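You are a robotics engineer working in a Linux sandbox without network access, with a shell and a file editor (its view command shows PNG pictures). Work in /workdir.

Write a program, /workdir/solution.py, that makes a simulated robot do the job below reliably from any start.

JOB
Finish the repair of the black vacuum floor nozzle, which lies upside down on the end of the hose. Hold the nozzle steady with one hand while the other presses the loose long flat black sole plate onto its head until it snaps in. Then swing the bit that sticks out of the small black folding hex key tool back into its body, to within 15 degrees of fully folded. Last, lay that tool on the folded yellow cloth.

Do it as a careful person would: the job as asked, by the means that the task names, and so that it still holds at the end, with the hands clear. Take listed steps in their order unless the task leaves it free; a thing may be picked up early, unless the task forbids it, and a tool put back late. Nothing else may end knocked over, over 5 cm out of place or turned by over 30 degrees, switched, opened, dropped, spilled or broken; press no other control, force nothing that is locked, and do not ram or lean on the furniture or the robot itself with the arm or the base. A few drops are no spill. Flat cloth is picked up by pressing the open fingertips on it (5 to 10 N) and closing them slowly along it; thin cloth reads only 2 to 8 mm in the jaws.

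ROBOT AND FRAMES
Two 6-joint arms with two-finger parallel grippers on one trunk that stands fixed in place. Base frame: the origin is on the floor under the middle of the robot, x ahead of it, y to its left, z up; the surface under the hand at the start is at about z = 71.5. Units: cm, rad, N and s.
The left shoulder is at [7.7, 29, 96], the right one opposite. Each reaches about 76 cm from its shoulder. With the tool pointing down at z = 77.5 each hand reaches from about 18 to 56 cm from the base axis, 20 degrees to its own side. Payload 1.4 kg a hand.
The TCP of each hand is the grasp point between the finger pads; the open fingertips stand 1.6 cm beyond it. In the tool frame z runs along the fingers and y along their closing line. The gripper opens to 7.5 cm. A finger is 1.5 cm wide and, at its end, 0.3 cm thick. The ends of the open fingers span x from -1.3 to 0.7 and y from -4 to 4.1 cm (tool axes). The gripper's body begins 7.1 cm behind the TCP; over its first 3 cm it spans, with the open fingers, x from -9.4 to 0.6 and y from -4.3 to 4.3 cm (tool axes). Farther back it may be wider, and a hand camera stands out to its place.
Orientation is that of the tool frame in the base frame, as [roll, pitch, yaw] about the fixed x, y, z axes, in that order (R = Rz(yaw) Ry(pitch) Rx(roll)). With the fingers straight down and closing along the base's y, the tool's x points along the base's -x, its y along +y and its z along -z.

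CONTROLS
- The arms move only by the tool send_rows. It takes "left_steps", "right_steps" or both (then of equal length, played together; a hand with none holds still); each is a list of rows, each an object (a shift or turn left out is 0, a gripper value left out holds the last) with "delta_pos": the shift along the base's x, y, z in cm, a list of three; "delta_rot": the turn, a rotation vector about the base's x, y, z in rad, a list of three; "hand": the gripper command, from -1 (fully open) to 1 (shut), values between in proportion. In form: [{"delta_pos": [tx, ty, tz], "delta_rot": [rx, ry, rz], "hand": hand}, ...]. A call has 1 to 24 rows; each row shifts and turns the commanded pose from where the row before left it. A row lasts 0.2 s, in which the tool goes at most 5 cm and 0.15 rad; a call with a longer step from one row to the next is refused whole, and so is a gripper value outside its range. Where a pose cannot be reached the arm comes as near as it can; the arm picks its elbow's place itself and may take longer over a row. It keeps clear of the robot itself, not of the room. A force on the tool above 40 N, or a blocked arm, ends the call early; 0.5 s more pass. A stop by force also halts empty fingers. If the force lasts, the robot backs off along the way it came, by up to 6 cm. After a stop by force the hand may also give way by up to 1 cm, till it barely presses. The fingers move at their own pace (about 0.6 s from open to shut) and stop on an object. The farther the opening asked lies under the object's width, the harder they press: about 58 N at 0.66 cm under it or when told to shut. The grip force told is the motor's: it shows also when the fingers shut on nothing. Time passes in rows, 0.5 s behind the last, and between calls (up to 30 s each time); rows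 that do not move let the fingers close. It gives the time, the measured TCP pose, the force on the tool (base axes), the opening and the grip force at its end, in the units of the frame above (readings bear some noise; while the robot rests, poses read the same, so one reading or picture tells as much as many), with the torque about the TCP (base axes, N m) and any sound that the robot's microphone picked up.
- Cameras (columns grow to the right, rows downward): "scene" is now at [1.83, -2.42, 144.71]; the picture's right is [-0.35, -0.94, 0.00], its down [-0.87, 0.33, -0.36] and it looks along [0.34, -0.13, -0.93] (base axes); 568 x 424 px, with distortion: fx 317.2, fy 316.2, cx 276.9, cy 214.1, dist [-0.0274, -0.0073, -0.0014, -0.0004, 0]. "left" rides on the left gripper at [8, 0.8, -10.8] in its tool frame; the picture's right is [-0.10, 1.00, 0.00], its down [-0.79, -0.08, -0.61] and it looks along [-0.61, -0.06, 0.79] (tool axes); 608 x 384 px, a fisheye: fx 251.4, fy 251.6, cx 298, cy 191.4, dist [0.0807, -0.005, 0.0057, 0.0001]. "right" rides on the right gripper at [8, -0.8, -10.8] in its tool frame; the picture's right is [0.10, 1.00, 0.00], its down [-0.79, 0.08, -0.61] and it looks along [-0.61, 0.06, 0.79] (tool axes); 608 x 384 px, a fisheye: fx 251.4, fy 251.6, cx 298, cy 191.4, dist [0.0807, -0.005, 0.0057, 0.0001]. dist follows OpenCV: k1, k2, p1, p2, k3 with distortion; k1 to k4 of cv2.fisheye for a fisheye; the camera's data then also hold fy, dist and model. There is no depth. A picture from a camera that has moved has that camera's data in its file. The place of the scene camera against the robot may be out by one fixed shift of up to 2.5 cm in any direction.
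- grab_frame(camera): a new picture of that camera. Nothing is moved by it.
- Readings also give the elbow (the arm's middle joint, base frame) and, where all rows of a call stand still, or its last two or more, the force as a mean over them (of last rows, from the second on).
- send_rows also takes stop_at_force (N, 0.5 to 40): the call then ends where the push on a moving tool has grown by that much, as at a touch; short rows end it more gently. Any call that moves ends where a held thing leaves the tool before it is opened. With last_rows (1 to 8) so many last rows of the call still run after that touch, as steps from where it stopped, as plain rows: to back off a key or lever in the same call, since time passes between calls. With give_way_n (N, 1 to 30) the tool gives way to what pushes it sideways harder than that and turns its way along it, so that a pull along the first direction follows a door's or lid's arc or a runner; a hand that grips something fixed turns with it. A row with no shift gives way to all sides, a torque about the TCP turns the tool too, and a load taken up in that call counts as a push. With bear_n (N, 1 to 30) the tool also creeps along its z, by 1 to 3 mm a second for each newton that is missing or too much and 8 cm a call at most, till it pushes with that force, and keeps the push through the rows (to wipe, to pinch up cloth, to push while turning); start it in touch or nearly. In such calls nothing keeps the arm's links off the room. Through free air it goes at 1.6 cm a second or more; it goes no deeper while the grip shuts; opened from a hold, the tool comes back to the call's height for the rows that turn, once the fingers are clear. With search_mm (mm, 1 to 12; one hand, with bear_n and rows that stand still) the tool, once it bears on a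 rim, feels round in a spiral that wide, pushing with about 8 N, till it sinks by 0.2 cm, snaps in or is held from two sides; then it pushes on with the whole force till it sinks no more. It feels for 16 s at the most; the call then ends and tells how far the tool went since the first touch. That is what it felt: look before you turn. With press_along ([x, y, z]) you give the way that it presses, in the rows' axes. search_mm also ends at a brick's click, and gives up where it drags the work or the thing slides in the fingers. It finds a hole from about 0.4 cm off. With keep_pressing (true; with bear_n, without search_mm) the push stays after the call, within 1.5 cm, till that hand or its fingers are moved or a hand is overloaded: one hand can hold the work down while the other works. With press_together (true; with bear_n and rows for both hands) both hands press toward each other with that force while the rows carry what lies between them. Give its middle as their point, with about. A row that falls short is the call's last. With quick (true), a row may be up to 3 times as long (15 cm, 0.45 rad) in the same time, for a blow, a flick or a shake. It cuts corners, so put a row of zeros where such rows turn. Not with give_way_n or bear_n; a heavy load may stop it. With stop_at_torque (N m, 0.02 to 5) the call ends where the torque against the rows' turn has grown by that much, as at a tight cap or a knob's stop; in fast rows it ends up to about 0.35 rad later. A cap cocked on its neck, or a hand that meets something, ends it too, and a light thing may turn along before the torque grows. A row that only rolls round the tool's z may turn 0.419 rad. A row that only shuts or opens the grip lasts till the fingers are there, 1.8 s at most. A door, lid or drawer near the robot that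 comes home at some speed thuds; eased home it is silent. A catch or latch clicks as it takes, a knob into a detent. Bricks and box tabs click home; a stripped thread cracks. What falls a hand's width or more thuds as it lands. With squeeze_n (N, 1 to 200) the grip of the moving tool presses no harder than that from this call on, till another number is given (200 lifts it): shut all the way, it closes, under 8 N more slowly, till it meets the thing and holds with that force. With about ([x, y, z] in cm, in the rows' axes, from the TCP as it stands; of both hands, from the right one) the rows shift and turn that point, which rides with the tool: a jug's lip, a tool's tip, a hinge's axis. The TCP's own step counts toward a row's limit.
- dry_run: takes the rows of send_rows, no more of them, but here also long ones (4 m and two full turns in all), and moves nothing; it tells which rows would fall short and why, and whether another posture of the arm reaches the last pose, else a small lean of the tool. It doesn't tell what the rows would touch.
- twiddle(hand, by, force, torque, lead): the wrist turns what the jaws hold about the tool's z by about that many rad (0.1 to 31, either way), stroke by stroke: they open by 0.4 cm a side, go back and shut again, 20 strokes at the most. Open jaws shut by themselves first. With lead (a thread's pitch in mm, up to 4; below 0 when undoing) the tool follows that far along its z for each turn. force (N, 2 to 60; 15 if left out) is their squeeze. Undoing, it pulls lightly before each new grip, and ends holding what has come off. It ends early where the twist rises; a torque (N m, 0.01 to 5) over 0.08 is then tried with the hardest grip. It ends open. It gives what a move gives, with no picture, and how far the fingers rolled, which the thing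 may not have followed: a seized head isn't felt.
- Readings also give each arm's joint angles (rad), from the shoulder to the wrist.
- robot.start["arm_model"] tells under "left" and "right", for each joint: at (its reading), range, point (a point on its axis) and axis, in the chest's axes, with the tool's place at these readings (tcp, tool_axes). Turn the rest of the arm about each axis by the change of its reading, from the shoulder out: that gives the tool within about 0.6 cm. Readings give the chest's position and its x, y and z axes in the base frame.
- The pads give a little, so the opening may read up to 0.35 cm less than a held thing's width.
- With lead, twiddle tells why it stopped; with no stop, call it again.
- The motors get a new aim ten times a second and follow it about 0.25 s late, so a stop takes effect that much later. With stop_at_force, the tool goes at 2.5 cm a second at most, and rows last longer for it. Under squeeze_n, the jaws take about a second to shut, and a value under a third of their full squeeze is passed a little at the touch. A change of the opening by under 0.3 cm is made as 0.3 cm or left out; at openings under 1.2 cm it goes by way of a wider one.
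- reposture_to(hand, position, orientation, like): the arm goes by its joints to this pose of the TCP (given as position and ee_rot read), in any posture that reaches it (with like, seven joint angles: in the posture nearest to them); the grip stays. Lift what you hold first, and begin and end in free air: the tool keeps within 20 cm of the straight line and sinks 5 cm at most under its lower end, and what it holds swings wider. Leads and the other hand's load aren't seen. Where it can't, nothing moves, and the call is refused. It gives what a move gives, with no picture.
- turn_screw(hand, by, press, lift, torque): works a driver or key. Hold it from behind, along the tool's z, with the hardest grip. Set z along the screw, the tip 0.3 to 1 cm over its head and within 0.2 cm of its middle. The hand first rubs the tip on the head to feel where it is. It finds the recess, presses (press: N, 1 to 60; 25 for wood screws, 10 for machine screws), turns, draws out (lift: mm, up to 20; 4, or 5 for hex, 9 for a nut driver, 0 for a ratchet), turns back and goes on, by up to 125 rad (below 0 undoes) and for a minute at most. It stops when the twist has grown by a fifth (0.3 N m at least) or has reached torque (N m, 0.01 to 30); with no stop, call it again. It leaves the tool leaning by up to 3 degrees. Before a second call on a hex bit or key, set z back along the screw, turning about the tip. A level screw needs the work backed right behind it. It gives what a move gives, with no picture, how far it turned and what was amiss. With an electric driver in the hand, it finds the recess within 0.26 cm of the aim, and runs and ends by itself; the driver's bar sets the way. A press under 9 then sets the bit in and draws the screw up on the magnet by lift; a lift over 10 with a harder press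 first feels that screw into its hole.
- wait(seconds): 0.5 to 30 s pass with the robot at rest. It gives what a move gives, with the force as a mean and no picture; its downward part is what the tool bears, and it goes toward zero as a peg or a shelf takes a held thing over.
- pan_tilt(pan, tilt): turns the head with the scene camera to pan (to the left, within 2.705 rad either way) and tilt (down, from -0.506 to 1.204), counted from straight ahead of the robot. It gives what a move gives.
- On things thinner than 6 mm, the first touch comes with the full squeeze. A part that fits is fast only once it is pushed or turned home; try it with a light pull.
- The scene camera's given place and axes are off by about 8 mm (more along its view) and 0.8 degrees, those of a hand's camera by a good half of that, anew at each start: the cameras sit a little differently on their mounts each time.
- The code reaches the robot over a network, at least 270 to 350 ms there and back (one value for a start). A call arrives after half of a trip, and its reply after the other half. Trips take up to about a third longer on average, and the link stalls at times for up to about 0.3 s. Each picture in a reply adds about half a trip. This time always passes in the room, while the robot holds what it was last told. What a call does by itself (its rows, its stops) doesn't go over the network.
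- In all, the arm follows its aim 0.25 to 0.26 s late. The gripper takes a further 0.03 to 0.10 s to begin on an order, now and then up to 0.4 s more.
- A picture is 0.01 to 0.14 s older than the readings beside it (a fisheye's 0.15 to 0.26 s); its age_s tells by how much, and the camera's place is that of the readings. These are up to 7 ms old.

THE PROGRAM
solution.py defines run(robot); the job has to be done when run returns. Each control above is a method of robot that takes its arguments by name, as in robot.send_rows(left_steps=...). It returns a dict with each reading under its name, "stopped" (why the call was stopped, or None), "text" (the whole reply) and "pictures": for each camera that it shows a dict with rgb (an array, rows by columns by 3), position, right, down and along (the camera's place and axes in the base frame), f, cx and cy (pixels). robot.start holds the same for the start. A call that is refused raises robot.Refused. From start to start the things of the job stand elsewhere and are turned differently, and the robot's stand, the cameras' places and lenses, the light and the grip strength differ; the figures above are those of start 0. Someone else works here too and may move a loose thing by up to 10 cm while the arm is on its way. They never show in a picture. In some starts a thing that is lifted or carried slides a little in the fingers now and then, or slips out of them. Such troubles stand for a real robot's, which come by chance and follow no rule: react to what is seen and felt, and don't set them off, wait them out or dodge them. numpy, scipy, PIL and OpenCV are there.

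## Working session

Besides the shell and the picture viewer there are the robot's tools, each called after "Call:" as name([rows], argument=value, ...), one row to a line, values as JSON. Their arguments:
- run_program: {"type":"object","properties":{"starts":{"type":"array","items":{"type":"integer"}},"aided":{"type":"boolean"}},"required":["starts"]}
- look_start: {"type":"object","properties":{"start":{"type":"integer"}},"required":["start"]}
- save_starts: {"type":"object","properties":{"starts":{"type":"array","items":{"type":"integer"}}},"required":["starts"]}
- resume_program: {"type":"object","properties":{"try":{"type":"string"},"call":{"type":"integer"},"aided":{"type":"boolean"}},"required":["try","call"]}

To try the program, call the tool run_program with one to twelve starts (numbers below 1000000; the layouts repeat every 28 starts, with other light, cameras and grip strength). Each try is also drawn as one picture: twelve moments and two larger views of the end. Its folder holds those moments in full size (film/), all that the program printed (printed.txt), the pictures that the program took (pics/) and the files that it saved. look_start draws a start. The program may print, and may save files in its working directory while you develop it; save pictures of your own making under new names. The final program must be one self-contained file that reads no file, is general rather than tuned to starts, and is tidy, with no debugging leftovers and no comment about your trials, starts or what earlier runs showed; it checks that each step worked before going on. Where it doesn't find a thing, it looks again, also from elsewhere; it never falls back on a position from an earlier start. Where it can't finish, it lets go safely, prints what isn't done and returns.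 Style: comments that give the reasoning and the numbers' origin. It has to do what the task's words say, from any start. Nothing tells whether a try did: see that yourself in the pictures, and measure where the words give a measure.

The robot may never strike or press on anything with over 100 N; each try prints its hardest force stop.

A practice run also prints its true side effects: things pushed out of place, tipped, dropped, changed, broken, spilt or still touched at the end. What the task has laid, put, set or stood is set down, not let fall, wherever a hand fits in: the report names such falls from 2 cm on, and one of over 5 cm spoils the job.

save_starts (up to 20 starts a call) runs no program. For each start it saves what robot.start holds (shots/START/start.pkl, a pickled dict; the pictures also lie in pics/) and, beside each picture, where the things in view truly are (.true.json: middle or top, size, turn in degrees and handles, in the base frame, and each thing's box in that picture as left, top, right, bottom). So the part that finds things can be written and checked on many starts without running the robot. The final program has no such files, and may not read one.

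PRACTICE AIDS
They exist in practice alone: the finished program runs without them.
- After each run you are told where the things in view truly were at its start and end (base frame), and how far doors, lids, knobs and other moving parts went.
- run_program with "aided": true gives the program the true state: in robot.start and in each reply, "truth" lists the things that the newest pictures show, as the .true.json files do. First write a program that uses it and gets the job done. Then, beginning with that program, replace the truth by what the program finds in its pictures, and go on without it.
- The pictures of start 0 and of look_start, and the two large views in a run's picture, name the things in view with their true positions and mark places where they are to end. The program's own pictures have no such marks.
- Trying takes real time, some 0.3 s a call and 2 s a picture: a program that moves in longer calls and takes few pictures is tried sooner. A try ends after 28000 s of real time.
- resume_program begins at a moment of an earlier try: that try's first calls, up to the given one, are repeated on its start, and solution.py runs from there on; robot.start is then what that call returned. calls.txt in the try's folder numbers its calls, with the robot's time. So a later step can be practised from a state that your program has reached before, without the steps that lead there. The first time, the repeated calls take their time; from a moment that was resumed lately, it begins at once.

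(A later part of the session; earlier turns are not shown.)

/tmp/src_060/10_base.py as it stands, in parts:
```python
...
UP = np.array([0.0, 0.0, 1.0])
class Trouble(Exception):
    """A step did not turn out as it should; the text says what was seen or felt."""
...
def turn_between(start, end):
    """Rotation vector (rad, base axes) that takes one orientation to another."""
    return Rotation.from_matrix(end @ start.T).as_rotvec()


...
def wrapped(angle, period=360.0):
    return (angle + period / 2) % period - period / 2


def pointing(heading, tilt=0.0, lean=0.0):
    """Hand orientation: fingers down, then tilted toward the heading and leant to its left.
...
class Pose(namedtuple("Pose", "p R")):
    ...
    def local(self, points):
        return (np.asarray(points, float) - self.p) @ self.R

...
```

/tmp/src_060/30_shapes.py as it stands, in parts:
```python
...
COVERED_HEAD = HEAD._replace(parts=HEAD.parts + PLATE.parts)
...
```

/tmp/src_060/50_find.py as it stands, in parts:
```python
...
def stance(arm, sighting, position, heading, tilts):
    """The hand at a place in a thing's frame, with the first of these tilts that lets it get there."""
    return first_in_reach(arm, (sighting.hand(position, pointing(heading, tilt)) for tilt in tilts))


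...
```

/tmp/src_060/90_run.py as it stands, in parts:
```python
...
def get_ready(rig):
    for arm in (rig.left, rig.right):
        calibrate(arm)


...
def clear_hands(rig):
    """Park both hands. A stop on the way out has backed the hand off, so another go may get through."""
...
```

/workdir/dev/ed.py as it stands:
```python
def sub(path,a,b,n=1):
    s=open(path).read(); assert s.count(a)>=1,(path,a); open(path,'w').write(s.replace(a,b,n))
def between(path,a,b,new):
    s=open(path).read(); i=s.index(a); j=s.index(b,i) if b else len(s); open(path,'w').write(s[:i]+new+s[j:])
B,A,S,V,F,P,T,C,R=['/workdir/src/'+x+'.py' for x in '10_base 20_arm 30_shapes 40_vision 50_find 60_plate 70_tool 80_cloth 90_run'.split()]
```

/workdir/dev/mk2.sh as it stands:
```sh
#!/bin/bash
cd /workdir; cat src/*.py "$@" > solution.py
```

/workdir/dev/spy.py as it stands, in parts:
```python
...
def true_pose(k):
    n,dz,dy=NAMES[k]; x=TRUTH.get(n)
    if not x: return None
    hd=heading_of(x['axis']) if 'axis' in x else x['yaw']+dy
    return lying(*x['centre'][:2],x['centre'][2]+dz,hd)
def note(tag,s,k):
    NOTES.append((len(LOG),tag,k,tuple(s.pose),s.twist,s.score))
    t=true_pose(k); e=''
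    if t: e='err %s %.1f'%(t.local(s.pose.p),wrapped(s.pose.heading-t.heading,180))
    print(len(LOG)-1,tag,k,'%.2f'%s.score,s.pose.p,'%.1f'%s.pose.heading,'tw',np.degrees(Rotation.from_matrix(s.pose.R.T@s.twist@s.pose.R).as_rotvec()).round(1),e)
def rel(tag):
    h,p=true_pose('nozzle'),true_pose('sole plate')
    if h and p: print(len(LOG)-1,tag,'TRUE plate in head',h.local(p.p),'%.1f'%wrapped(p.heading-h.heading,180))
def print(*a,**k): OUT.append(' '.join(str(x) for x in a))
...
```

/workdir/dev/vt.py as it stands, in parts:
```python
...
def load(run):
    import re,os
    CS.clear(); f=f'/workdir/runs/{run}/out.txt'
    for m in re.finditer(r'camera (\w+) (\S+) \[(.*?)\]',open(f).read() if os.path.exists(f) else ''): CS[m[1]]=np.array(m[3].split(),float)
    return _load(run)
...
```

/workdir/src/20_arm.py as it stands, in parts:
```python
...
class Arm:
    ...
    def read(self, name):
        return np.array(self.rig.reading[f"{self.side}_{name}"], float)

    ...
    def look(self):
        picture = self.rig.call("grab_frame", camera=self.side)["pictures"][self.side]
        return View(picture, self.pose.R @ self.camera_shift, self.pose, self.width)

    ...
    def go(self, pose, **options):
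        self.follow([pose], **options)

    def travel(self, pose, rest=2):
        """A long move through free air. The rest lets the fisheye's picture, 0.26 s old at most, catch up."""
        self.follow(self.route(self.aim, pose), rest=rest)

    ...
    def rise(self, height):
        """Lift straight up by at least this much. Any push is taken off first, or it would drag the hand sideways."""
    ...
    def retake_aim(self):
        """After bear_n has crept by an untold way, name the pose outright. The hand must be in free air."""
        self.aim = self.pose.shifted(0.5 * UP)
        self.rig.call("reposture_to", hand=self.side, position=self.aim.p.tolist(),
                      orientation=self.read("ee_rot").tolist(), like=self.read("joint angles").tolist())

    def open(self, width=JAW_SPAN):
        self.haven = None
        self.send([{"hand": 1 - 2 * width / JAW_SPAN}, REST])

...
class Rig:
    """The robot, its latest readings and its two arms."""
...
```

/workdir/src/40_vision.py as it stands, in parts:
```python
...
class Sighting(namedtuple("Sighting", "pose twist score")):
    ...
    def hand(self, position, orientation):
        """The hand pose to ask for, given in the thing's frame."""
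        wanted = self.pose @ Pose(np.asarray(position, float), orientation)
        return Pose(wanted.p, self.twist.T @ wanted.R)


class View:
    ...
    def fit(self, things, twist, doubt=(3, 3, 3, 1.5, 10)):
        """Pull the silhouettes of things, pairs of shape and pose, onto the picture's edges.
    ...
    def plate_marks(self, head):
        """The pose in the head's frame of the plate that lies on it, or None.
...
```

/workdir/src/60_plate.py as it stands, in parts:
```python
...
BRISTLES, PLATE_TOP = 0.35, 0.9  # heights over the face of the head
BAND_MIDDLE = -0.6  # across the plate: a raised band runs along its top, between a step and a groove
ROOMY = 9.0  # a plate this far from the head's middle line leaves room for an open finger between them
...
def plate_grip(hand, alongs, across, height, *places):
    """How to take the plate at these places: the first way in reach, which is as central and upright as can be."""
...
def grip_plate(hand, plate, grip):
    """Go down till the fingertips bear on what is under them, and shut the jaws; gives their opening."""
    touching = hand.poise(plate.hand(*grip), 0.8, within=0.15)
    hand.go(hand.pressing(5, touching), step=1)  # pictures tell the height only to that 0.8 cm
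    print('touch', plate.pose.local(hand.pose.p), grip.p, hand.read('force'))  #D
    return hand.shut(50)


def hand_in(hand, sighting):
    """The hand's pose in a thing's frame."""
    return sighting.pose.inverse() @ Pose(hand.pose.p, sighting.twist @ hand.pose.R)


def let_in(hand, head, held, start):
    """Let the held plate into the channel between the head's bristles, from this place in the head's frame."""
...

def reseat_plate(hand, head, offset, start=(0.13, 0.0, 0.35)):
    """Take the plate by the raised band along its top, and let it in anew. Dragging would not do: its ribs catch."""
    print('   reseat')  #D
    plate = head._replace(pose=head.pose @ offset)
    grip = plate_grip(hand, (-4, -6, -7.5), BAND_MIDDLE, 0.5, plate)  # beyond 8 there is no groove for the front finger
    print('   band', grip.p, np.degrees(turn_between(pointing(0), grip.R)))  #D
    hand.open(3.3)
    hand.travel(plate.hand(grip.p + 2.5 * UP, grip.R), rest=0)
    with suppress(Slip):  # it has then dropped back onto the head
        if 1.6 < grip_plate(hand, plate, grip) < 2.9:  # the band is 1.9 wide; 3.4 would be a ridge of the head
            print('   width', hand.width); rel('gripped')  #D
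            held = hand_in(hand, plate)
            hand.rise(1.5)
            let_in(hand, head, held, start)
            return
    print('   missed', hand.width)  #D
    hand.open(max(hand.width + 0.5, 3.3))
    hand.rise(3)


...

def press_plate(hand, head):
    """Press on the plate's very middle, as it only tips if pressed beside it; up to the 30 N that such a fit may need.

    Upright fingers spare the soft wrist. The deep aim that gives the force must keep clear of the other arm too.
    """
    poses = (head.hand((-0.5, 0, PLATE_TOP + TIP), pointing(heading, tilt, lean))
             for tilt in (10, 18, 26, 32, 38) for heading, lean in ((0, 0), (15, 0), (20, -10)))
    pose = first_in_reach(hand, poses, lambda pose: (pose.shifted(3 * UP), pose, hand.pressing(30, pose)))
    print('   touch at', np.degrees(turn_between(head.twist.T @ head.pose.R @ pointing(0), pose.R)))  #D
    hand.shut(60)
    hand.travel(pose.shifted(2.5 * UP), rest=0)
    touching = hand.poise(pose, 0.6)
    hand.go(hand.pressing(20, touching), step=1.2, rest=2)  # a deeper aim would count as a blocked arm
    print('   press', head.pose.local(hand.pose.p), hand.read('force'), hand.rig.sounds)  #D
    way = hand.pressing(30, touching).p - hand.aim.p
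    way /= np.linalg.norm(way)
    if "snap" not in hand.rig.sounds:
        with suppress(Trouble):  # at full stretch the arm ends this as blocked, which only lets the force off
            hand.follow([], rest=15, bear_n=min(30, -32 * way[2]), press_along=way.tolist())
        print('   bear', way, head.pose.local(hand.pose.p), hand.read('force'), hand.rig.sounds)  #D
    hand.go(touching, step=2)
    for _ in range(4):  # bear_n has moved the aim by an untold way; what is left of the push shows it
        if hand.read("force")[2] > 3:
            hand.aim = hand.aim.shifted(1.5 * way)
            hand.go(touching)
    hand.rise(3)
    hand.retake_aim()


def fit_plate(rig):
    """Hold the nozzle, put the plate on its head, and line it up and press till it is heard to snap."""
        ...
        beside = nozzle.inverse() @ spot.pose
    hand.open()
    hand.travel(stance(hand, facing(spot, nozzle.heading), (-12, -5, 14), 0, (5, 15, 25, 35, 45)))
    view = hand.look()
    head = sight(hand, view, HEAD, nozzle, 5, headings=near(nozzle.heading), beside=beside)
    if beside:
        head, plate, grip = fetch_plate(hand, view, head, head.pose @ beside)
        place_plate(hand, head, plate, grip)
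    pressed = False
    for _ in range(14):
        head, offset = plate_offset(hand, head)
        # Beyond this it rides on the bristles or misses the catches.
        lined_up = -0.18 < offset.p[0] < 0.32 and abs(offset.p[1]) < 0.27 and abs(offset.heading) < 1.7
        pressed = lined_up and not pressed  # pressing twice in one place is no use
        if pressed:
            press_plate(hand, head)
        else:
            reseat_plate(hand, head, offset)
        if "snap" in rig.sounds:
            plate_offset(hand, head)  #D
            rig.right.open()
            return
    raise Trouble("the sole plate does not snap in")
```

```bash
cd /workdir && cat > /tmp/e3.py <<'EOF'
exec(open('/workdir/dev/ed.py').read())
between(P,'def reseat_plate','def press_plate','''def reseat_plate(hand, head, offset, start=(0.2, 0.1, 0.35)):
    """Take the plate by the raised band along its top, and let it in anew. Dragging would not do: its ribs catch."""
    print('   reseat')  #D
    plate = head._replace(pose=head.pose @ offset)
    grip = plate_grip(hand, (-4, -6, -7.5), BAND_MIDDLE, 0.5, plate)  # beyond 8 there is no groove for the front finger
    print('   band', grip.p, np.degrees(turn_between(pointing(0), grip.R)))  #D
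    hand.open(3.2)
    hand.travel(plate.hand(grip.p + 2.5 * UP, grip.R), rest=0)
    with suppress(Slip):  # it has then dropped back onto the head
        # The band is 1.9 wide, and 3.1 with the rear edge; 3.5 would take in the head's own ridge.
        if 1.6 < grip_plate(hand, plate, grip) < 3.2:
            print('   width', hand.width); rel('gripped')  #D
            held = hand_in(hand, plate)
            hand.rise(1.5)
            let_in(hand, head, held, start)
            return
    print('   missed', hand.width)  #D
    hand.go(hand.pose)
    hand.open(hand.width + 0.6)
    hand.rise(3)


def plate_offset(hand, head):
    """Look down on the head; gives it anew, and the plate's pose on it.

    The other hand keeps the head still, so it is held close to its last sighting: an overhanging plate would pull it off.
    """
    hand.open(6.3)  # wide enough to see between the fingers
    hand.travel(stance(hand, head, (-8, 0, 5), 0, (0, 8, 16, 24, 32)))
    view = hand.look()
    head, = view.fit([(COVERED_HEAD, head.pose)], head.twist, doubt=(1, 1, 1, 0.3, 3))
    note('top', head, 'nozzle'); rel('top')  #D
    offset = view.plate_marks(head)
    if not offset or head.score < 0.35:  # an overhang takes up to half of the outline
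        raise Trouble("the sole plate does not show on the head")
    print('   offset', offset.p[:2], round(offset.heading, 1))  #D
    return head, offset


''')
sub(P,'BAND_MIDDLE = -0.6  # across the plate: a raised band runs along its top, between a step and a groove',
      'BAND_MIDDLE = -0.45  # across the plate: midway between the step and the groove that flank a raised band on its top')
between(P,'    pressed = False\n',None,'''    pressed = False
    for _ in range(14):
        seen, offset = plate_offset(hand, head)
        if np.linalg.norm(offset.p) < 0.6:  # nothing overhangs, so this is the best sighting yet
            head = seen
        # Beyond these limits it rides on the bristles, or sinks in beside its catches.
        lined_up = -0.18 < offset.p[0] < 0.42 and -0.23 < offset.p[1] < 0.13 and abs(offset.heading) < 1.7
        pressed = lined_up and not pressed  # pressing twice in one place is no use
        if pressed:
            press_plate(hand, seen)
        else:
            reseat_plate(hand, seen, offset)
        if "snap" in rig.sounds:
            plate_offset(hand, head)  #D
            rig.right.open()
            return
    raise Trouble("the sole plate does not snap in")

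''')
EOF
python3 /tmp/e3.py && cat > dev/r8.py <<'EOF'

class Stop(Exception): pass
def press_plate(hand, head): raise Stop(head)
def dev_run(robot):
    rig=Rig(robot); clear_hands(rig); get_ready(rig); clear_hands(rig); hand=rig.left
    for _ in range(3):
        try: fit_plate(rig)
        except Stop as s: head=s.args[0]; break
        except Trouble as t: print('TROUBLE',t); clear_hands(rig)
    rng=np.random.default_rng(int(abs(rig.reading['left_position'][0])*100))
    def true():
        h,p=true_pose('nozzle'),true_pose('sole plate'); return np.r_[h.local(p.p),wrapped(p.heading-h.heading,180),TRUTH['nozzle sole plate']['tilt']]
    seen,offset=plate_offset(hand,head)
    for k in range(12):
        try:
            if np.linalg.norm(offset.p)<0.6: head=seen
            ok=-0.18 < offset.p[0] < 0.42 and -0.23 < offset.p[1] < 0.13 and abs(offset.heading) < 1.7
            start=(float(rng.choice([-1.5,-0.6,0.1,0.8])),float(rng.choice([-0.9,-0.45,0,0.5,1.2])),0.5) if ok else (0.2,0.1,0.35)
            before,meas=true(),offset
            reseat_plate(hand,seen,offset,start)
            seen,offset=plate_offset(hand,head)
            print('RES','bad' if ok else 'FIX',before,'meas',meas.p[:2],round(meas.heading,1),'aim',start[:2],'->',true())
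        except Trouble as t:
            print('RES TROUBLE',t); hand.open(); hand.rise(3); hand.retake_aim(); seen,offset=plate_offset(hand,head)
EOF
cat > dev/res8.sh <<'EOF'
#!/bin/bash
for d in /workdir/runs/$1_*; do echo == $d; grep -E "^RES|TROUBLE|missed|width|!!|band|gripped|Trace" $d/out.txt | cut -c1-150 | awk '/^   band/{b=$0; next} /width/{w=$2; next} /gripped/{g=$7" "$8" "$9" "$10; next} /!!/{printf "(%s %s) ", $3,$12; next} /missed/{printf "(missed %s) ",$2; next} {print $0, "| w",w, g; w="";g=""} END{print b}'; done
EOF
chmod +x dev/res8.sh; dev/mk2.sh dev/spy.py dev/r8.py
```

```text
(no output)
```

Call:
run_program(starts=[5007,5019,5001,15,3], aided=true)

```text
start 5007: the program ran to its end; ended at 669 s after 478 calls; force stops 0; side effects: floor nozzle is still touched; picture: runs/063_start5007/film.png
truly, at the start (base frame, cm): vacuum floor nozzle middle [45.2, -5.0, 73.5], turned 105.0 degrees; nozzle head middle [53.7, -0.6, 72.8], turned to 0.0 degrees (shut -14.0, open 14.0); folding hex key tool middle [59.2, -18.7, 72.6], turned -56.0 degrees; folded cleaning cloth middle [39.6, -31.1, 72.5], turned -135.0 degrees; near nozzle wheel middle [46.4, -0.2, 74.4], turned to 0.0 degrees (shut 0.0, open 360.0); vacuum hose handle middle [30.8, -16.5, 73.4], turned 105.0 degrees; far nozzle wheel middle [51.4, -7.5, 74.4], turned to 0.0 degrees (shut 0.0, open 360.0); plastic chip middle [15.2, -29.7, 71.6], turned -165.0 degrees; steel parts dish middle [44.2, -47.7, 72.3], turned -131.0 degrees; nozzle sole plate middle [63.0, 7.8, 72.0], turned -135.0 degrees
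truly, at the end (base frame, cm): vacuum floor nozzle middle [45.1, -4.6, 73.5], turned 106.0 degrees; nozzle head middle [53.5, -0.1, 72.8], turned to -0.0 degrees (shut -14.0, open 14.0); fold-out cross-head bit middle [63.7, -15.9, 72.5], turned to 178.0 degrees (shut 0.0, open 180.0); folding hex key tool middle [59.2, -18.7, 72.6], turned -56.0 degrees; folded cleaning cloth middle [39.6, -31.1, 72.5], turned -135.0 degrees; near nozzle wheel middle [46.2, 0.2, 74.4], turned to 0.1 degrees (shut 0.0, open 360.0); nozzle sole plate middle [53.5, -0.4, 74.6], turned -134.0 degrees; far nozzle wheel middle [51.2, -7.1, 74.4], turned to 0.1 degrees (shut 0.0, open 360.0); plastic chip middle [29.4, -8.3, 71.6], turned -165.0 degrees; vacuum hose handle middle [30.7, -16.3, 73.4], turned 106.0 degrees; four millimetre hex key middle [56.9, -19.1, 72.7], turned to 0.0 degrees (shut 0.0, open 180.0); five millimetre hex key middle [57.3, -19.7, 72.7], turned to 0.0 degrees (shut 0.0, open 180.0); six millimetre hex key middle [57.8, -20.4, 72.7], turned to 0.0 degrees (shut 0.0, open 180.0); hand vacuum dust cup middle [75.1, 3.8, 76.8], turned -140.0 degrees; clear-handled screwdriver middle [76.3, 10.1, 72.0], turned -144.0 degrees; grit crumb middle [57.8, -34.0, 71.7], turned 153.0 degrees
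truly, parts that move: nozzle head turns from -14 (shut) to 14 (open) degrees: 0 at the start, -0.1 to 0.4 on the way, -0 at the end; near nozzle wheel turns from 0 (shut) to 360 (open) degrees: 0 at the start, 0 to 0.1 on the way, 0.1 at the end; far nozzle wheel turns from 0 (shut) to 360 (open) degrees: 0 at the start, 0 to 0.1 on the way, 0.1 at the end; fold-out cross-head bit turns from 0 (shut) to 180 (open) degrees: 178 at the start, 178 to 178 on the way, 178 at the end; six millimetre hex key turns from 0 (shut) to 180 (open) degrees: 0 at the start, 0 to 0 on the way, 0 at the end; four millimetre hex key turns from 0 (shut) to 180 (open) degrees: 0 at the start, 0 to 0 on the way, 0 at the end; five millimetre hex key turns from 0 (shut) to 180 (open) degrees: 0 at the start, 0 to 0 on the way, 0 at the end; three millimetre hex key turns from 0 (shut) to 180 (open) degrees: 0 at the start, 0 to 0 on the way, 0 at the end

start 5019: the program ran to its end; ended at 570 s after 440 calls; force stops 0; side effects: floor nozzle is still touched; picture: runs/063_start5019/film.png
truly, at the start (base frame, cm): vacuum floor nozzle middle [45.2, 2.1, 73.5], turned 105.0 degrees; nozzle head middle [53.7, 6.5, 72.8], turned to 0.0 degrees (shut -14.0, open 14.0); folding hex key tool middle [54.7, -12.9, 72.6], turned -51.0 degrees; folded cleaning cloth middle [39.6, -24.0, 72.5], turned -135.0 degrees; vacuum hose handle middle [30.8, -9.4, 73.4], turned 105.0 degrees; near nozzle wheel middle [46.4, 6.9, 74.4], turned to 0.0 degrees (shut 0.0, open 360.0); far nozzle wheel middle [51.4, -0.5, 74.4], turned to 0.0 degrees (shut 0.0, open 360.0); six millimetre hex key middle [53.4, -14.7, 72.7], turned to 0.0 degrees (shut 0.0, open 180.0); steel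 parts dish middle [44.2, -40.7, 72.3], turned -131.0 degrees; nozzle sole plate middle [63.0, 14.9, 72.0], turned -135.0 degrees
truly, at the end (base frame, cm): vacuum floor nozzle middle [45.5, 2.1, 73.5], turned 103.0 degrees; nozzle head middle [54.1, 6.3, 72.8], turned to -0.0 degrees (shut -14.0, open 14.0); fold-out cross-head bit middle [58.9, -9.7, 72.5], turned to 178.0 degrees (shut 0.0, open 180.0); folding hex key tool middle [54.7, -12.9, 72.6], turned -51.0 degrees; folded cleaning cloth middle [39.6, -24.0, 72.5], turned -135.0 degrees; near nozzle wheel middle [46.8, 6.9, 74.4], turned to 0.0 degrees (shut 0.0, open 360.0); far nozzle wheel middle [51.6, -0.6, 74.4], turned to 0.0 degrees (shut 0.0, open 360.0); nozzle sole plate middle [55.6, 6.0, 74.8], turned -137.0 degrees; plastic chip middle [29.4, -1.2, 71.6], turned -165.0 degrees; vacuum hose handle middle [31.0, -9.2, 73.4], turned 105.0 degrees; five millimetre hex key middle [52.9, -14.0, 72.7], turned to 0.0 degrees (shut 0.0, open 180.0); six millimetre hex key middle [53.4, -14.7, 72.7], turned to 0.0 degrees (shut 0.0, open 180.0); hand vacuum dust cup middle [75.1, 10.9, 76.8], turned -140.0 degrees; clear-handled screwdriver middle [76.3, 17.2, 72.0], turned -144.0 degrees; grit crumb middle [57.8, -26.9, 71.7], turned 153.0 degrees; dust cup release button middle [78.7, 2.6, 82.6], slid to -0.0 (shut 0.0, open 0.3)
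truly, parts that move: nozzle head turns from -14 (shut) to 14 (open) degrees: 0 at the start, -0.1 to 0.5 on the way, -0 at the end; near nozzle wheel turns from 0 (shut) to 360 (open) degrees: 0 at the start, 0 to 0 on the way, 0 at the end; far nozzle wheel turns from 0 (shut) to 360 (open) degrees: 0 at the start, 0 to 0 on the way, 0 at the end; six millimetre hex key turns from 0 (shut) to 180 (open) degrees: 0 at the start, 0 to 0 on the way, 0 at the end; fold-out cross-head bit turns from 0 (shut) to 180 (open) degrees: 178 at the start, 178 to 178 on the way, 178 at the end; five millimetre hex key turns from 0 (shut) to 180 (open) degrees: 0 at the start, 0 to 0 on the way, 0 at the end; hand vacuum switch turns from -11 (shut) to 11 (open) degrees: -11 at the start, -11 to -11 on the way, -11 at the end; four millimetre hex key turns from 0 (shut) to 180 (open) degrees: 0 at the start, 0 to 0 on the way, 0 at the end

start 5001: the program ran to its end; ended at 672 s after 481 calls; force stops 0; side effects: floor nozzle is still touched; picture: runs/063_start5001/film.png
truly, at the start (base frame, cm): vacuum floor nozzle middle [48.8, -1.5, 73.5], turned 105.0 degrees; nozzle head middle [57.2, 2.9, 72.8], turned to 0.0 degrees (shut -14.0, open 14.0); folding hex key tool middle [55.8, -21.0, 72.6], turned 67.0 degrees; folded cleaning cloth middle [43.1, -27.6, 72.5], turned -135.0 degrees; vacuum hose handle middle [34.3, -13.0, 73.4], turned 105.0 degrees; near nozzle wheel middle [49.9, 3.4, 74.4], turned to 0.0 degrees (shut 0.0, open 360.0); far nozzle wheel middle [54.9, -4.0, 74.4], turned to 0.0 degrees (shut 0.0, open 360.0); steel parts dish middle [47.7, -44.2, 72.3], turned -131.0 degrees
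truly, at the end (base frame, cm): vacuum floor nozzle middle [48.5, -0.9, 73.5], turned 105.0 degrees; nozzle head middle [57.0, 3.5, 72.8], turned to -0.0 degrees (shut -14.0, open 14.0); fold-out cross-head bit middle [51.0, -18.8, 72.5], turned to 178.0 degrees (shut 0.0, open 180.0); folding hex key tool middle [55.8, -21.0, 72.6], turned 67.0 degrees; folded cleaning cloth middle [43.1, -27.6, 72.5], turned -135.0 degrees; near nozzle wheel middle [49.7, 3.9, 74.4], turned to 0.1 degrees (shut 0.0, open 360.0); nozzle sole plate middle [57.0, 3.5, 74.5], turned -135.0 degrees; far nozzle wheel middle [54.7, -3.5, 74.4], turned to 0.1 degrees (shut 0.0, open 360.0); plastic chip middle [33.0, -4.8, 71.6], turned -165.0 degrees; vacuum hose handle middle [34.2, -12.6, 73.4], turned 106.0 degrees; three millimetre hex key middle [54.2, -19.3, 72.6], turned to 0.0 degrees (shut 0.0, open 180.0); two millimetre hex key middle [53.5, -21.0, 72.6], turned to 0.0 degrees (shut 0.0, open 180.0); six millimetre hex key middle [57.9, -21.3, 72.7], turned to 0.0 degrees (shut 0.0, open 180.0); five millimetre hex key middle [57.6, -22.1, 72.7], turned to 0.0 degrees (shut 0.0, open 180.0); hand vacuum dust cup middle [78.6, 7.3, 76.8], turned -140.0 degrees; clear-handled screwdriver middle [79.9, 13.6, 72.0], turned -144.0 degrees
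truly, parts that move: nozzle head turns from -14 (shut) to 14 (open) degrees: 0 at the start, -0.1 to 1.2 on the way, -0 at the end; near nozzle wheel turns from 0 (shut) to 360 (open) degrees: 0 at the start, 0 to 0.1 on the way, 0.1 at the end; far nozzle wheel turns from 0 (shut) to 360 (open) degrees: 0 at the start, 0 to 0.1 on the way, 0.1 at the end; fold-out cross-head bit turns from 0 (shut) to 180 (open) degrees: 178 at the start, 178 to 178 on the way, 178 at the end; three millimetre hex key turns from 0 (shut) to 180 (open) degrees: 0 at the start, 0 to 0 on the way, 0 at the end; five millimetre hex key turns from 0 (shut) to 180 (open) degrees: 0 at the start, 0 to 0 on the way, 0 at the end; two millimetre hex key turns from 0 (shut) to 180 (open) degrees: 0 at the start, 0 to 0 on the way, 0 at the end; six millimetre hex key turns from 0 (shut) to 180 (open) degrees: 0 at the start, 0 to 0 on the way, 0 at the end

start 15: the program ran to its end; ended at 548 s after 410 calls; force stops 0; side effects: floor nozzle is still touched; picture: runs/063_start15/film.png
truly, at the start (base frame, cm): vacuum floor nozzle middle [45.2, 2.1, 73.5], turned 105.0 degrees; nozzle head middle [53.7, 6.5, 72.8], turned to 0.0 degrees (shut -14.0, open 14.0); fold-out cross-head bit middle [58.9, -14.3, 72.5], turned to 178.0 degrees (shut 0.0, open 180.0); folding hex key tool middle [55.7, -18.4, 72.6], turned -35.0 degrees; folded cleaning cloth middle [39.6, -24.0, 72.5], turned -135.0 degrees; vacuum hose handle middle [30.8, -9.4, 73.4], turned 105.0 degrees; steel parts dish middle [44.2, -40.7, 72.3], turned -131.0 degrees; far nozzle wheel middle [51.4, -0.5, 74.4], turned to 0.0 degrees (shut 0.0, open 360.0); near nozzle wheel middle [46.4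, 6.9, 74.4], turned to 0.0 degrees (shut 0.0, open 360.0)
truly, at the end (base frame, cm): vacuum floor nozzle middle [45.3, 2.2, 73.5], turned 105.0 degrees; nozzle head middle [53.7, 6.6, 72.8], turned to -0.0 degrees (shut -14.0, open 14.0); fold-out cross-head bit middle [58.9, -14.3, 72.5], turned to 178.0 degrees (shut 0.0, open 180.0); folding hex key tool middle [55.7, -18.4, 72.6], turned -35.0 degrees; folded cleaning cloth middle [39.6, -24.0, 72.5], turned -135.0 degrees; near nozzle wheel middle [46.4, 7.0, 74.4], turned to 0.0 degrees (shut 0.0, open 360.0); nozzle sole plate middle [53.2, 6.4, 74.8], turned -135.0 degrees; far nozzle wheel middle [51.4, -0.3, 74.4], turned to 0.0 degrees (shut 0.0, open 360.0); vacuum hose handle middle [30.9, -9.3, 73.4], turned 105.0 degrees; six millimetre hex key middle [54.9, -20.5, 72.7], turned to 0.0 degrees (shut 0.0, open 180.0); hand vacuum dust cup middle [75.1, 10.9, 76.8], turned -140.0 degrees; clear-handled screwdriver middle [76.3, 17.2, 72.0], turned -144.0 degrees; grit crumb middle [57.8, -27.0, 71.7], turned 153.0 degrees; grit crumb middle [55.8, -28.4, 71.8], turned 16.0 degrees; dust cup release button middle [78.7, 2.6, 82.6], slid to -0.0 (shut 0.0, open 0.3); grit crumb middle [54.5, -30.0, 71.7], turned -117.0 degrees
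truly, parts that move: nozzle head turns from -14 (shut) to 14 (open) degrees: 0 at the start, -0.1 to 0.1 on the way, -0 at the end; fold-out cross-head bit turns from 0 (shut) to 180 (open) degrees: 178 at the start, 178 to 178 on the way, 178 at the end; far nozzle wheel turns from 0 (shut) to 360 (open) degrees: 0 at the start, 0 to 0 on the way, 0 at the end; near nozzle wheel turns from 0 (shut) to 360 (open) degrees: 0 at the start, 0 to 0 on the way, 0 at the end; six millimetre hex key turns from 0 (shut) to 180 (open) degrees: 0 at the start, 0 to 0 on the way, 0 at the end; five millimetre hex key turns from 0 (shut) to 180 (open) degrees: 0 at the start, 0 to 0 on the way, 0 at the end; two millimetre hex key turns from 0 (shut) to 180 (open) degrees: 0 at the start, 0 to 0 on the way, 0 at the end; three millimetre hex key turns from 0 (shut) to 180 (open) degrees: 0 at the start, 0 to 0 on the way, 0 at the end

start 3: the program ran to its end; ended at 583 s after 438 calls; force stops 0; side effects: floor nozzle is still touched; picture: runs/063_start3/film.png
truly, at the start (base frame, cm): vacuum floor nozzle middle [45.2, 2.1, 73.5], turned 105.0 degrees; nozzle head middle [53.7, 6.5, 72.8], turned to 0.0 degrees (shut -14.0, open 14.0); fold-out cross-head bit middle [53.1, -23.9, 72.5], turned to 178.0 degrees (shut 0.0, open 180.0); folding hex key tool middle [55.6, -19.3, 72.6], turned 153.0 degrees; folded cleaning cloth middle [39.6, -24.0, 72.5], turned -135.0 degrees; vacuum hose handle middle [30.8, -9.4, 73.4], turned 105.0 degrees; six millimetre hex key middle [56.1, -17.2, 72.7], turned to 0.0 degrees (shut 0.0, open 180.0); five millimetre hex key middle [56.9, -17.6, 72.7], turned to 0.0 degrees (shut 0.0, open 180.0);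 steel parts dish middle [44.2, -40.7, 72.3], turned -131.0 degrees; plastic chip middle [15.2, -22.7, 71.6], turned -165.0 degrees; far nozzle wheel middle [51.4, -0.5, 74.4], turned to 0.0 degrees (shut 0.0, open 360.0); grit crumb by the sockets middle [52.2, -41.3, 71.8], turned 157.0 degrees; grit crumb by the sockets middle [48.3, -46.1, 71.8], turned 77.0 degrees; near nozzle wheel middle [46.4, 6.9, 74.4], turned to 0.0 degrees (shut 0.0, open 360.0); black hand vacuum plug middle [71.1, -28.6, 73.4], turned 110.0 degrees; nozzle sole plate middle [63.0, 14.9, 72.0], turned -135.0 degrees
truly, at the end (base frame, cm): vacuum floor nozzle middle [45.4, 2.5, 73.5], turned 102.0 degrees; nozzle head middle [54.0, 6.5, 72.8], turned to 0.0 degrees (shut -14.0, open 14.0); fold-out cross-head bit middle [53.1, -23.9, 72.5], turned to 178.0 degrees (shut 0.0, open 180.0); folding hex key tool middle [55.6, -19.3, 72.6], turned 153.0 degrees; folded cleaning cloth middle [39.6, -24.0, 72.5], turned -135.0 degrees; near nozzle wheel middle [46.8, 7.3, 74.4], turned to 0.1 degrees (shut 0.0, open 360.0); far nozzle wheel middle [51.4, -0.3, 74.4], turned to 0.1 degrees (shut 0.0, open 360.0); nozzle sole plate middle [54.1, 6.3, 74.6], turned -138.0 degrees; vacuum hose handle middle [30.7, -8.8, 73.5], turned 105.0 degrees; hand vacuum dust cup middle [75.1, 10.9, 76.8], turned -140.0 degrees; clear-handled screwdriver middle [76.3, 17.2, 72.0], turned -144.0 degrees; dust cup release button middle [78.7, 2.6, 82.6], slid to -0.0 (shut 0.0, open 0.3); grit crumb middle [55.8, -28.4, 71.8], turned 16.0 degrees; grit crumb middle [54.5, -30.0, 71.7], turned -117.0 degrees; hand vacuum switch middle [80.5, 4.3, 86.4], turned to -11.0 degrees (shut -11.0, open 11.0); grit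 crumb middle [59.2, -28.7, 71.8], turned -118.0 degrees
truly, parts that move: nozzle head turns from -14 (shut) to 14 (open) degrees: 0 at the start, 0 to 0.4 on the way, 0 at the end; fold-out cross-head bit turns from 0 (shut) to 180 (open) degrees: 178 at the start, 178 to 178 on the way, 178 at the end; six millimetre hex key turns from 0 (shut) to 180 (open) degrees: 0 at the start, 0 to 0 on the way, 0 at the end; five millimetre hex key turns from 0 (shut) to 180 (open) degrees: 0 at the start, 0 to 0 on the way, 0 at the end; far nozzle wheel turns from 0 (shut) to 360 (open) degrees: 0 at the start, 0 to 0.1 on the way, 0.1 at the end; near nozzle wheel turns from 0 (shut) to 360 (open) degrees: 0 at the start, 0 to 0.1 on the way, 0.1 at the end; two millimetre hex key turns from 0 (shut) to 180 (open) degrees: 0 at the start, 0 to 0 on the way, 0 at the end; four millimetre hex key turns from 0 (shut) to 180 (open) degrees: 0 at the start, 0 to 0 on the way, 0 at the end
```

```bash
cd /workdir && dev/res8.sh 063
```

```text
== /workdir/runs/063_start15
RES bad [ 0.22 -0.03  0.2  -0.01  7.  ] meas [ 0.4 -0.1] -0.1 aim (0.1, 0.5) -> [ 0.17  0.61  0.2  -0.01  7.  ] | w 1.83 [ 0.36 -0. -0.2
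RES FIX [ 0.17  0.61  0.2  -0.01  7.  ] meas [0.3  0.45] 0.1 aim (0.2, 0.1) -> [-0.08  0.06  0.   -0.01  0.  ] | w 1.85 [0.28 0.41 0.2 ]
RES bad [-0.08  0.06  0.   -0.01  0.  ] meas [ 0. -0.] 0.1 aim (0.1, 0.0) -> [-0.08  0.06  0.    0.99  0.  ] | w 1.85 [0.06 0.08 0. ]
RES bad [-0.08  0.06  0.    0.99  0.  ] meas [ 0.05 -0.  ] 0.6 aim (-0.6, 0.0) -> [-0.92 -0.11 -0.2  -0.01  0.  ] | w 1.85 [-0.08 0.06 0. ]
RES FIX [-0.92 -0.11 -0.2  -0.01  0.  ] meas [-0.9 -0.2] -0.1 aim (0.2, 0.1) -> [0.   0.   0.   0.99 0.  ] | w 1.83 [-0.92 -0.11 -0.2 ]
RES bad [0.   0.   0.   0.99 0.  ] meas [ 0.05 -0.  ] 0.9 aim (-0.6, -0.45) -> [-0.83 -0.52  0.2  -0.01  7.  ] | w 1.85 [0.06 0.08 0. ]
RES FIX [-0.83 -0.52  0.2  -0.01  7.  ] meas [-0.6 -0.6] 0.6 aim (0.2, 0.1) -> [ 0.06  0.08  0.   -1.01  0.  ] | w 1.85 [-0.81 -0.66 0.2 ]
RES bad [ 0.06  0.08  0.   -1.01  0.  ] meas [0.   0.05] -0.3 aim (-1.5, 0.5) -> [-1.41  0.59  0.2  -0.01  7.  ] | w 1.83 [0.06 0.08 0. ]
RES FIX [-1.41  0.59  0.2  -0.01  7.  ] meas [-1.3   0.45] 0.1 aim (0.2, 0.1) -> [-0.03  0.14  0.   -0.01  0.  ] | w 1.83 [-1.36 0.31 0.2 ]
RES bad [-0.03  0.14  0.   -0.01  0.  ] meas [0.05 0.05] 0.1 aim (-1.5, -0.45) -> [-1.69 -0.55  0.2  -0.01  7.  ] | w 1.83 [0.06 0.08 0. ]
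RES FIX [-1.69 -0.55  0.2  -0.01  7.  ] meas [-1.55 -0.65] -0.1 aim (0.2, 0.1) -> [ 0.06  0.08  0.   -0.01  0.  ] | w 1.85 [-1.69 -0.55 0.2 ]
RES bad [ 0.06  0.08  0.   -0.01  0.  ] meas [ 0.05 -0.  ] 0.1 aim (0.1, -0.45) -> [-0.11 -0.53  0.2  -0.01  7.  ] | w 1.83 [0.06 0.08 0. ]
   band [-4.   -0.45  2.1 ] [  0. -12.   0.]
== /workdir/runs/063_start3
RES bad [-0.09  0.05  0.   -0.46  0.  ] meas [ 0.05 -0.  ] -0.1 aim (-0.6, 0.5) -> [-0.46  0.4   0.2   0.54  7.  ] | w 1.82 [0. 0. 0.] 0.5
RES FIX [-0.46  0.4   0.2   0.54  7.  ] meas [-0.35  0.35] 0.4 aim (0.2, 0.1) -> [ 0.17 -0.1   0.   -0.46  0.  ] | w 1.82 [-0.31 0.07 0.1 ]
RES bad [ 0.17 -0.1   0.   -0.46  0.  ] meas [ 0.25 -0.15] -0.1 aim (0.8, 0.5) -> [0.71 0.39 0.2  0.54 7.  ] | w 1.82 [0. 0. 0.] 0.5
RES FIX [0.71 0.39 0.2  0.54 7.  ] meas [0.85 0.3 ] 0.4 aim (0.2, 0.1) -> [ 0.29 -0.29  0.2  -0.46  7.  ] | w 1.82 [0.72 0.03 0.1 ]
RES FIX [ 0.29 -0.29  0.2  -0.46  7.  ] meas [ 0.4 -0.3] -0.6 aim (0.2, 0.1) -> [ 0.2  -0.24  0.2  -0.46  7.  ] | w 1.85 [ 0.32 -0.43 0.2
RES FIX [ 0.2  -0.24  0.2  -0.46  7.  ] meas [ 0.35 -0.3 ] -0.6 aim (0.2, 0.1) -> [ 0.07 -0.27  0.2  -0.46  7.  ] | w 1.85 [ 0.24 -0.38 0.1
RES FIX [ 0.07 -0.27  0.2  -0.46  7.  ] meas [ 0.15 -0.25] -0.1 aim (0.2, 0.1) -> [ 0.36  0.02 -0.2  -0.16  0.  ] | w 1.85 [ 0.07 -0.27 0.2
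RES bad [ 0.36  0.02 -0.2  -0.16  0.  ] meas [ 0.3  -0.05] -0.3 aim (-0.6, -0.45) -> [-0.53 -0.5   0.2   0.84  7.  ] | w 1.82 [ 0.31 -0.07 -0.1
(['settle', the) (missed 0.0) RES FIX [-0.53 -0.5   0.2   0.84  7.  ] meas [-0.25 -0.55] 0.4 aim (0.2, 0.1) -> [-1.01 -0.91  0.2   0.84  8.  ] | w 1.85 [-0.5 -0.63 0.2 ]
RES FIX [-1.01 -0.91  0.2   0.84  8.  ] meas [-0.75 -0.8 ] -0.1 aim (0.2, 0.1) -> [ 0.07 -0.27  0.2  -0.16  7.  ] | w 1.85 [-0.98 -1.04 0.4 ]
RES FIX [ 0.07 -0.27  0.2  -0.16  7.  ] meas [ 0.2 -0.4] -0.1 aim (0.2, 0.1) -> [ 0.24 -0.38  0.2  -0.16  7.  ] | w 1.85 [ 0.05 -0.5 0.2
RES FIX [ 0.24 -0.38  0.2  -0.16  7.  ] meas [ 0.3  -0.45] -0.6 aim (0.2, 0.1) -> [ 0.22 -0.02  0.   -0.46  0.  ] | w 1.85 [ 0.24 -0.38 0.1
   band [-4.   -0.45  2.1 ] [  0. -12.   0.]
== /workdir/runs/063_start5001
(['settle', the) TROUBLE stopped in row 2 (left hand): the held thing left the tool; the commanded pose is now the measured one | w  
RES bad [0.   0.   0.   0.99 0.  ] meas [ 0.1 -0. ] 0.9 aim (-1.5, -0.45) -> [-1.53 -0.66  0.2  -0.01  7.  ] | w 1.83 [0. 0. 0.] 1.0
RES FIX [-1.53 -0.66  0.2  -0.01  7.  ] meas [-1.3  -0.65] -0.1 aim (0.2, 0.1) -> [-0.14 -0.39  0.2  -0.01  7.  ] | w 1.84 [-1.64 -0.82 0.5 ]
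(['shut', ) (missed 0.0) RES FIX [-0.14 -0.39  0.2  -0.01  7.  ] meas [-0.05 -0.4 ] 0.4 aim (0.2, 0.1) -> [ 0.06  0.08 -0.1  -0.01  0.  ] | w  
(['rise', the) (missed 0.0) RES bad [ 0.06  0.08 -0.1  -0.01  0.  ] meas [-0.05 -0.  ] 0.1 aim (0.1, 0.0) -> [ 0.06  0.08 -0.1  -0.01  0.  ] | w 1.81 [ 0. 0. -0.2]
(['rise', ) RES bad [ 0.06  0.08 -0.1  -0.01  0.  ] meas [-0.1 -0. ] 0.1 aim (-1.5, 1.2) -> [-0.99  1.03  0.2  -0.01  8.  ] | w 1.83 [-0.08 0.06 -0.2 ]
RES FIX [-0.99  1.03  0.2  -0.01  8.  ] meas [-0.35  0.75] -0.1 aim (0.2, 0.1) -> [-0.47  0.2   0.2   0.99  6.  ] | w 1.83 [-0.88 0.84 0.2 ]
(['settle', the) (missed 0.0) RES FIX [-0.47  0.2   0.2   0.99  6.  ] meas [-0.25  0.05] 1.1 aim (0.2, 0.1) -> [ 0.06  0.08  0.   -0.01  0.  ] | w 1.83 [-0.42 -0.08 0.1 ]
RES bad [ 0.06  0.08  0.   -0.01  0.  ] meas [ 0. -0.] -0.1 aim (0.8, 0.0) -> [ 0.67 -0.09 -0.2  -0.01  0.  ] | w 1.81 [ 0. 0. -0.1]
RES FIX [ 0.67 -0.09 -0.2  -0.01  0.  ] meas [ 0.6  -0.15] 0.1 aim (0.2, 0.1) -> [ 0.08 -0.06 -0.2  -0.01  0.  ] | w 1.81 [ 0.67 -0.09 -0.2
RES bad [ 0.08 -0.06 -0.2  -0.01  0.  ] meas [ 0.15 -0.15] 0.1 aim (0.1, -0.9) -> [-0.17 -0.97  0.2  -0.01  8.  ] | w 1.83 [-0.08 0.06 0. ]
(missed 0.0) RES FIX [-0.17 -0.97  0.2  -0.01  8.  ] meas [ 0.25 -0.75] -0.1 aim (0.2, 0.1) -> [-0.28 -0.41  0.2  -0.01  7.  ] | w  
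(['shut', ) (missed 0.0) RES FIX [-0.28 -0.41  0.2  -0.01  7.  ] meas [-0.2  -0.35] 0.4 aim (0.2, 0.1) -> [ 0.    0.   -0.1  -0.01  0.  ] | w  
   band [-4.   -0.45  2.1 ] [  0. -20.   0.]
== /workdir/runs/063_start5007
(['settle', the) TROUBLE stopped in row 1 (left hand): the held thing left the tool; the commanded pose is now the measured one | w  
RES bad [ 0.08 -0.06  0.   -0.8   0.  ] meas [ 0.2 -0.2] -0.1 aim (0.8, 1.2) -> [0.91 0.95 0.2  0.2  8.  ] | w 1.84 [0.06 0.08 0. ]
(['settle', the) (missed 0.0) RES FIX [0.91 0.95 0.2  0.2  8.  ] meas [1.05 0.75] -0.1 aim (0.2, 0.1) -> [0.  0.  0.  0.2 0. ] | w 1.87 [0.93 0.81 0.2 ]
RES bad [0.  0.  0.  0.2 0. ] meas [ 0.05 -0.  ] -0.1 aim (-0.6, 1.2) -> [-0.45  0.92  0.2  -0.8   7.  ] | w 1.84 [0. 0. 0.] -0.8
RES TROUBLE the left hand is held 0.7 cm off its goal | w  
RES FIX [-0.57  1.98  0.4  -5.8   7.  ] meas [-0.1   1.75] -5.7 aim (0.2, 0.1) -> [-0.44  0.06 -0.2   0.2   0.  ] | w 1.87 [-0.69 1.82 0.3 ]
RES FIX [-0.44  0.06 -0.2   0.2   0.  ] meas [-0.35 -0.  ] -0.1 aim (0.2, 0.1) -> [-0.08  0.06  0.    0.2   0.  ] | w 1.84 [-0.44 0.06 -0.2 ]
RES bad [-0.08  0.06  0.    0.2   0.  ] meas [ 0. -0.] 0.9 aim (0.8, 0.5) -> [ 1.06  0.48  0.2  -0.8   7.  ] | w 1.84 [0. 0. 0.] -0.8
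RES FIX [ 1.06  0.48  0.2  -0.8   7.  ] meas [1.15 0.4 ] -1.1 aim (0.2, 0.1) -> [0.  0.  0.  0.2 0. ] | w 1.84 [0.97 0.18 0.2 ]
RES bad [0.  0.  0.  0.2 0. ] meas [ 0.05 -0.05] 0.6 aim (0.8, 0.0) -> [ 0.64  0.04 -0.2  -0.8   0.  ] | w 1.84 [0. 0. 0.1] 0.2
RES FIX [ 0.64  0.04 -0.2  -0.8   0.  ] meas [0.6  0.05] -0.6 aim (0.2, 0.1) -> [0.   0.   0.   0.99 0.  ] | w 1.84 [ 0.56 0.1 -0.1
RES bad [0.   0.   0.   0.99 0.  ] meas [ 0. -0.] 0.4 aim (0.8, 0.5) -> [ 1.    0.04 -0.2  -0.8   0.  ] | w 1.84 [0. 0. 0.] -0.0
RES FIX [ 1.    0.04 -0.2  -0.8   0.  ] meas [0.9  0.05] -0.3 aim (0.2, 0.1) -> [ 0.25 -0.17  0.    0.2   0.  ] | w 1.84 [ 0.94 -0.05 -0.2
   band [-4.   -0.45  2.1 ] [  0. -20.   0.]
== /workdir/runs/063_start5019
RES bad [ 0.22 -0.03 -0.2   0.47  0.  ] meas [ 0.2 -0.1] -0.1 aim (0.8, 0.5) -> [0.97 0.2  0.2  0.47 7.  ] | w 1.82 [ 0.31 -0.08 -0.2
RES FIX [0.97 0.2  0.2  0.47 7.  ] meas [1.   0.15] 0.9 aim (0.2, 0.1) -> [0.   0.   0.   0.78 0.  ] | w 1.84 [ 1. 0.06 -0.1
RES bad [0.   0.   0.   0.78 0.  ] meas [-0.1  -0.05] 0.6 aim (0.1, 0.5) -> [ 0.25  0.56  0.2  -0.22  7.  ] | w 1.84 [0. 0. 0.] -0.2
RES FIX [ 0.25  0.56  0.2  -0.22  7.  ] meas [0.25 0.55] 0.1 aim (0.2, 0.1) -> [0.33 0.14 0.2  0.78 7.  ] | w 1.84 [0.35 0.72 0.2 ]
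RES bad [0.33 0.14 0.2  0.78 7.  ] meas [0.35 0.1 ] 0.9 aim (0.1, 1.2) -> [0.17 1.2  0.2  0.26 8.  ] | w 1.84 [ 0.36 0.01 -0.2
RES FIX [0.17 1.2  0.2  0.26 8.  ] meas [0.15 0.8 ] -0.1 aim (0.2, 0.1) -> [ 0.19  0.11 -0.2   0.26  0.  ] | w 1.82 [0.29 1. 0.2 ]
RES FIX [ 0.19  0.11 -0.2   0.26  0.  ] meas [0.15 0.15] 0.6 aim (0.2, 0.1) -> [0.05 0.08 0.   1.06 0.  ] | w 1.84 [ 0.28 0.06 -0.2
RES bad [0.05 0.08 0.   1.06 0.  ] meas [-0.1 -0. ] 0.9 aim (0.8, 0.0) -> [ 0.75 -0.13 -0.2  -0.74  0.  ] | w 1.84 [0.05 0.08 0. ]
RES FIX [ 0.75 -0.13 -0.2  -0.74  0.  ] meas [ 0.65 -0.15] -0.1 aim (0.2, 0.1) -> [ 0.44 -0.05 -0.2   0.26  0.  ] | w 1.84 [ 0.89 -0.1 -0.2
RES bad [ 0.44 -0.05 -0.2   0.26  0.  ] meas [ 0.3  -0.05] 0.4 aim (-0.6, 0.0) -> [-0.58  0.02 -0.2  -0.74  0.  ] | w 1.82 [ 0.53 -0.1 -0.2
RES FIX [-0.58  0.02 -0.2  -0.74  0.  ] meas [-0.45 -0.1 ] -0.6 aim (0.2, 0.1) -> [0.   0.   0.   1.06 0.  ] | w 1.84 [-0.41 -0.09 -0.2 ]
RES bad [0.   0.   0.   1.06 0.  ] meas [-0.15 -0.  ] 0.9 aim (0.8, 1.2) -> [1.05 1.11 0.2  0.06 8.  ] | w 1.84 [0. 0. 0.] 1.1
   band [-4.   -0.45  2.1 ] [  0. -20.   0.]
```

```bash
cd /workdir && grep '!!' runs/063_start5001/out.txt | cut -c1-150; grep -n "RES TROUBLE" -B8 runs/063_start5007/out.txt | cut -c1-150; python3 - <<'EOF'
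exec(open('/workdir/dev/vt.py').read())
L=load('063_start5007')
print([ (i,x[0]) for i,x in enumerate(L) if 'dev_run' in x[0] and 'plate_offset' not in x[0]])
EOF
```

```text
59 !! ['settle', 'let_in'] None stopped in row 2 (left hand): the held thing left the tool; the commanded pose is now the measured one
236 !! ['shut', 'grip_plate'] snap None
257 !! ['rise', 'reseat_plate'] None stopped in row 4 (left hand): the held thing left the tool; the commanded pose is now the measured one
276 !! ['rise', 'reseat_plate'] pop None
335 !! ['settle', 'let_in'] None stopped in row 2 (left hand): the held thing left the tool; the commanded pose is now the measured one
473 !! ['shut', 'grip_plate'] snap None
78-held [-4.35 -0.86  2.14] [ -1.03 -19.46  -0.01]
79-223 top nozzle 0.68 [53.36 -1.28 75.05] -57.0 tw [-5.1 -0.6 -0.5] err [ 0.97 -0.85  0.95] -1.8
80-223 top TRUE plate in head [-0.45  0.92  0.2 ] -0.8
81-   marks [-0.15  1.95] 0.86 [-12.05   0.65] 0.87
82-   offset [-0.3  0.7] -0.6
83-RES bad [0.  0.  0.  0.2 0. ] meas [ 0.05 -0.  ] -0.1 aim (-0.6, 1.2) -> [-0.45  0.92  0.2  -0.8   7.  ]
84-   reseat
85-   band [-4.   -0.45  2.1 ] [  0. -20.   0.]
86:RES TROUBLE the left hand is held 0.7 cm off its goal
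[(37, 'fit_plate<dev_run'), (82, 'fit_plate<dev_run'), (187, 'reseat_plate<dev_run'), (234, 'open<dev_run'), (235, 'rise<dev_run'), (236, 'rise<dev_run'), (237, 'retake_aim<dev_run')]
```

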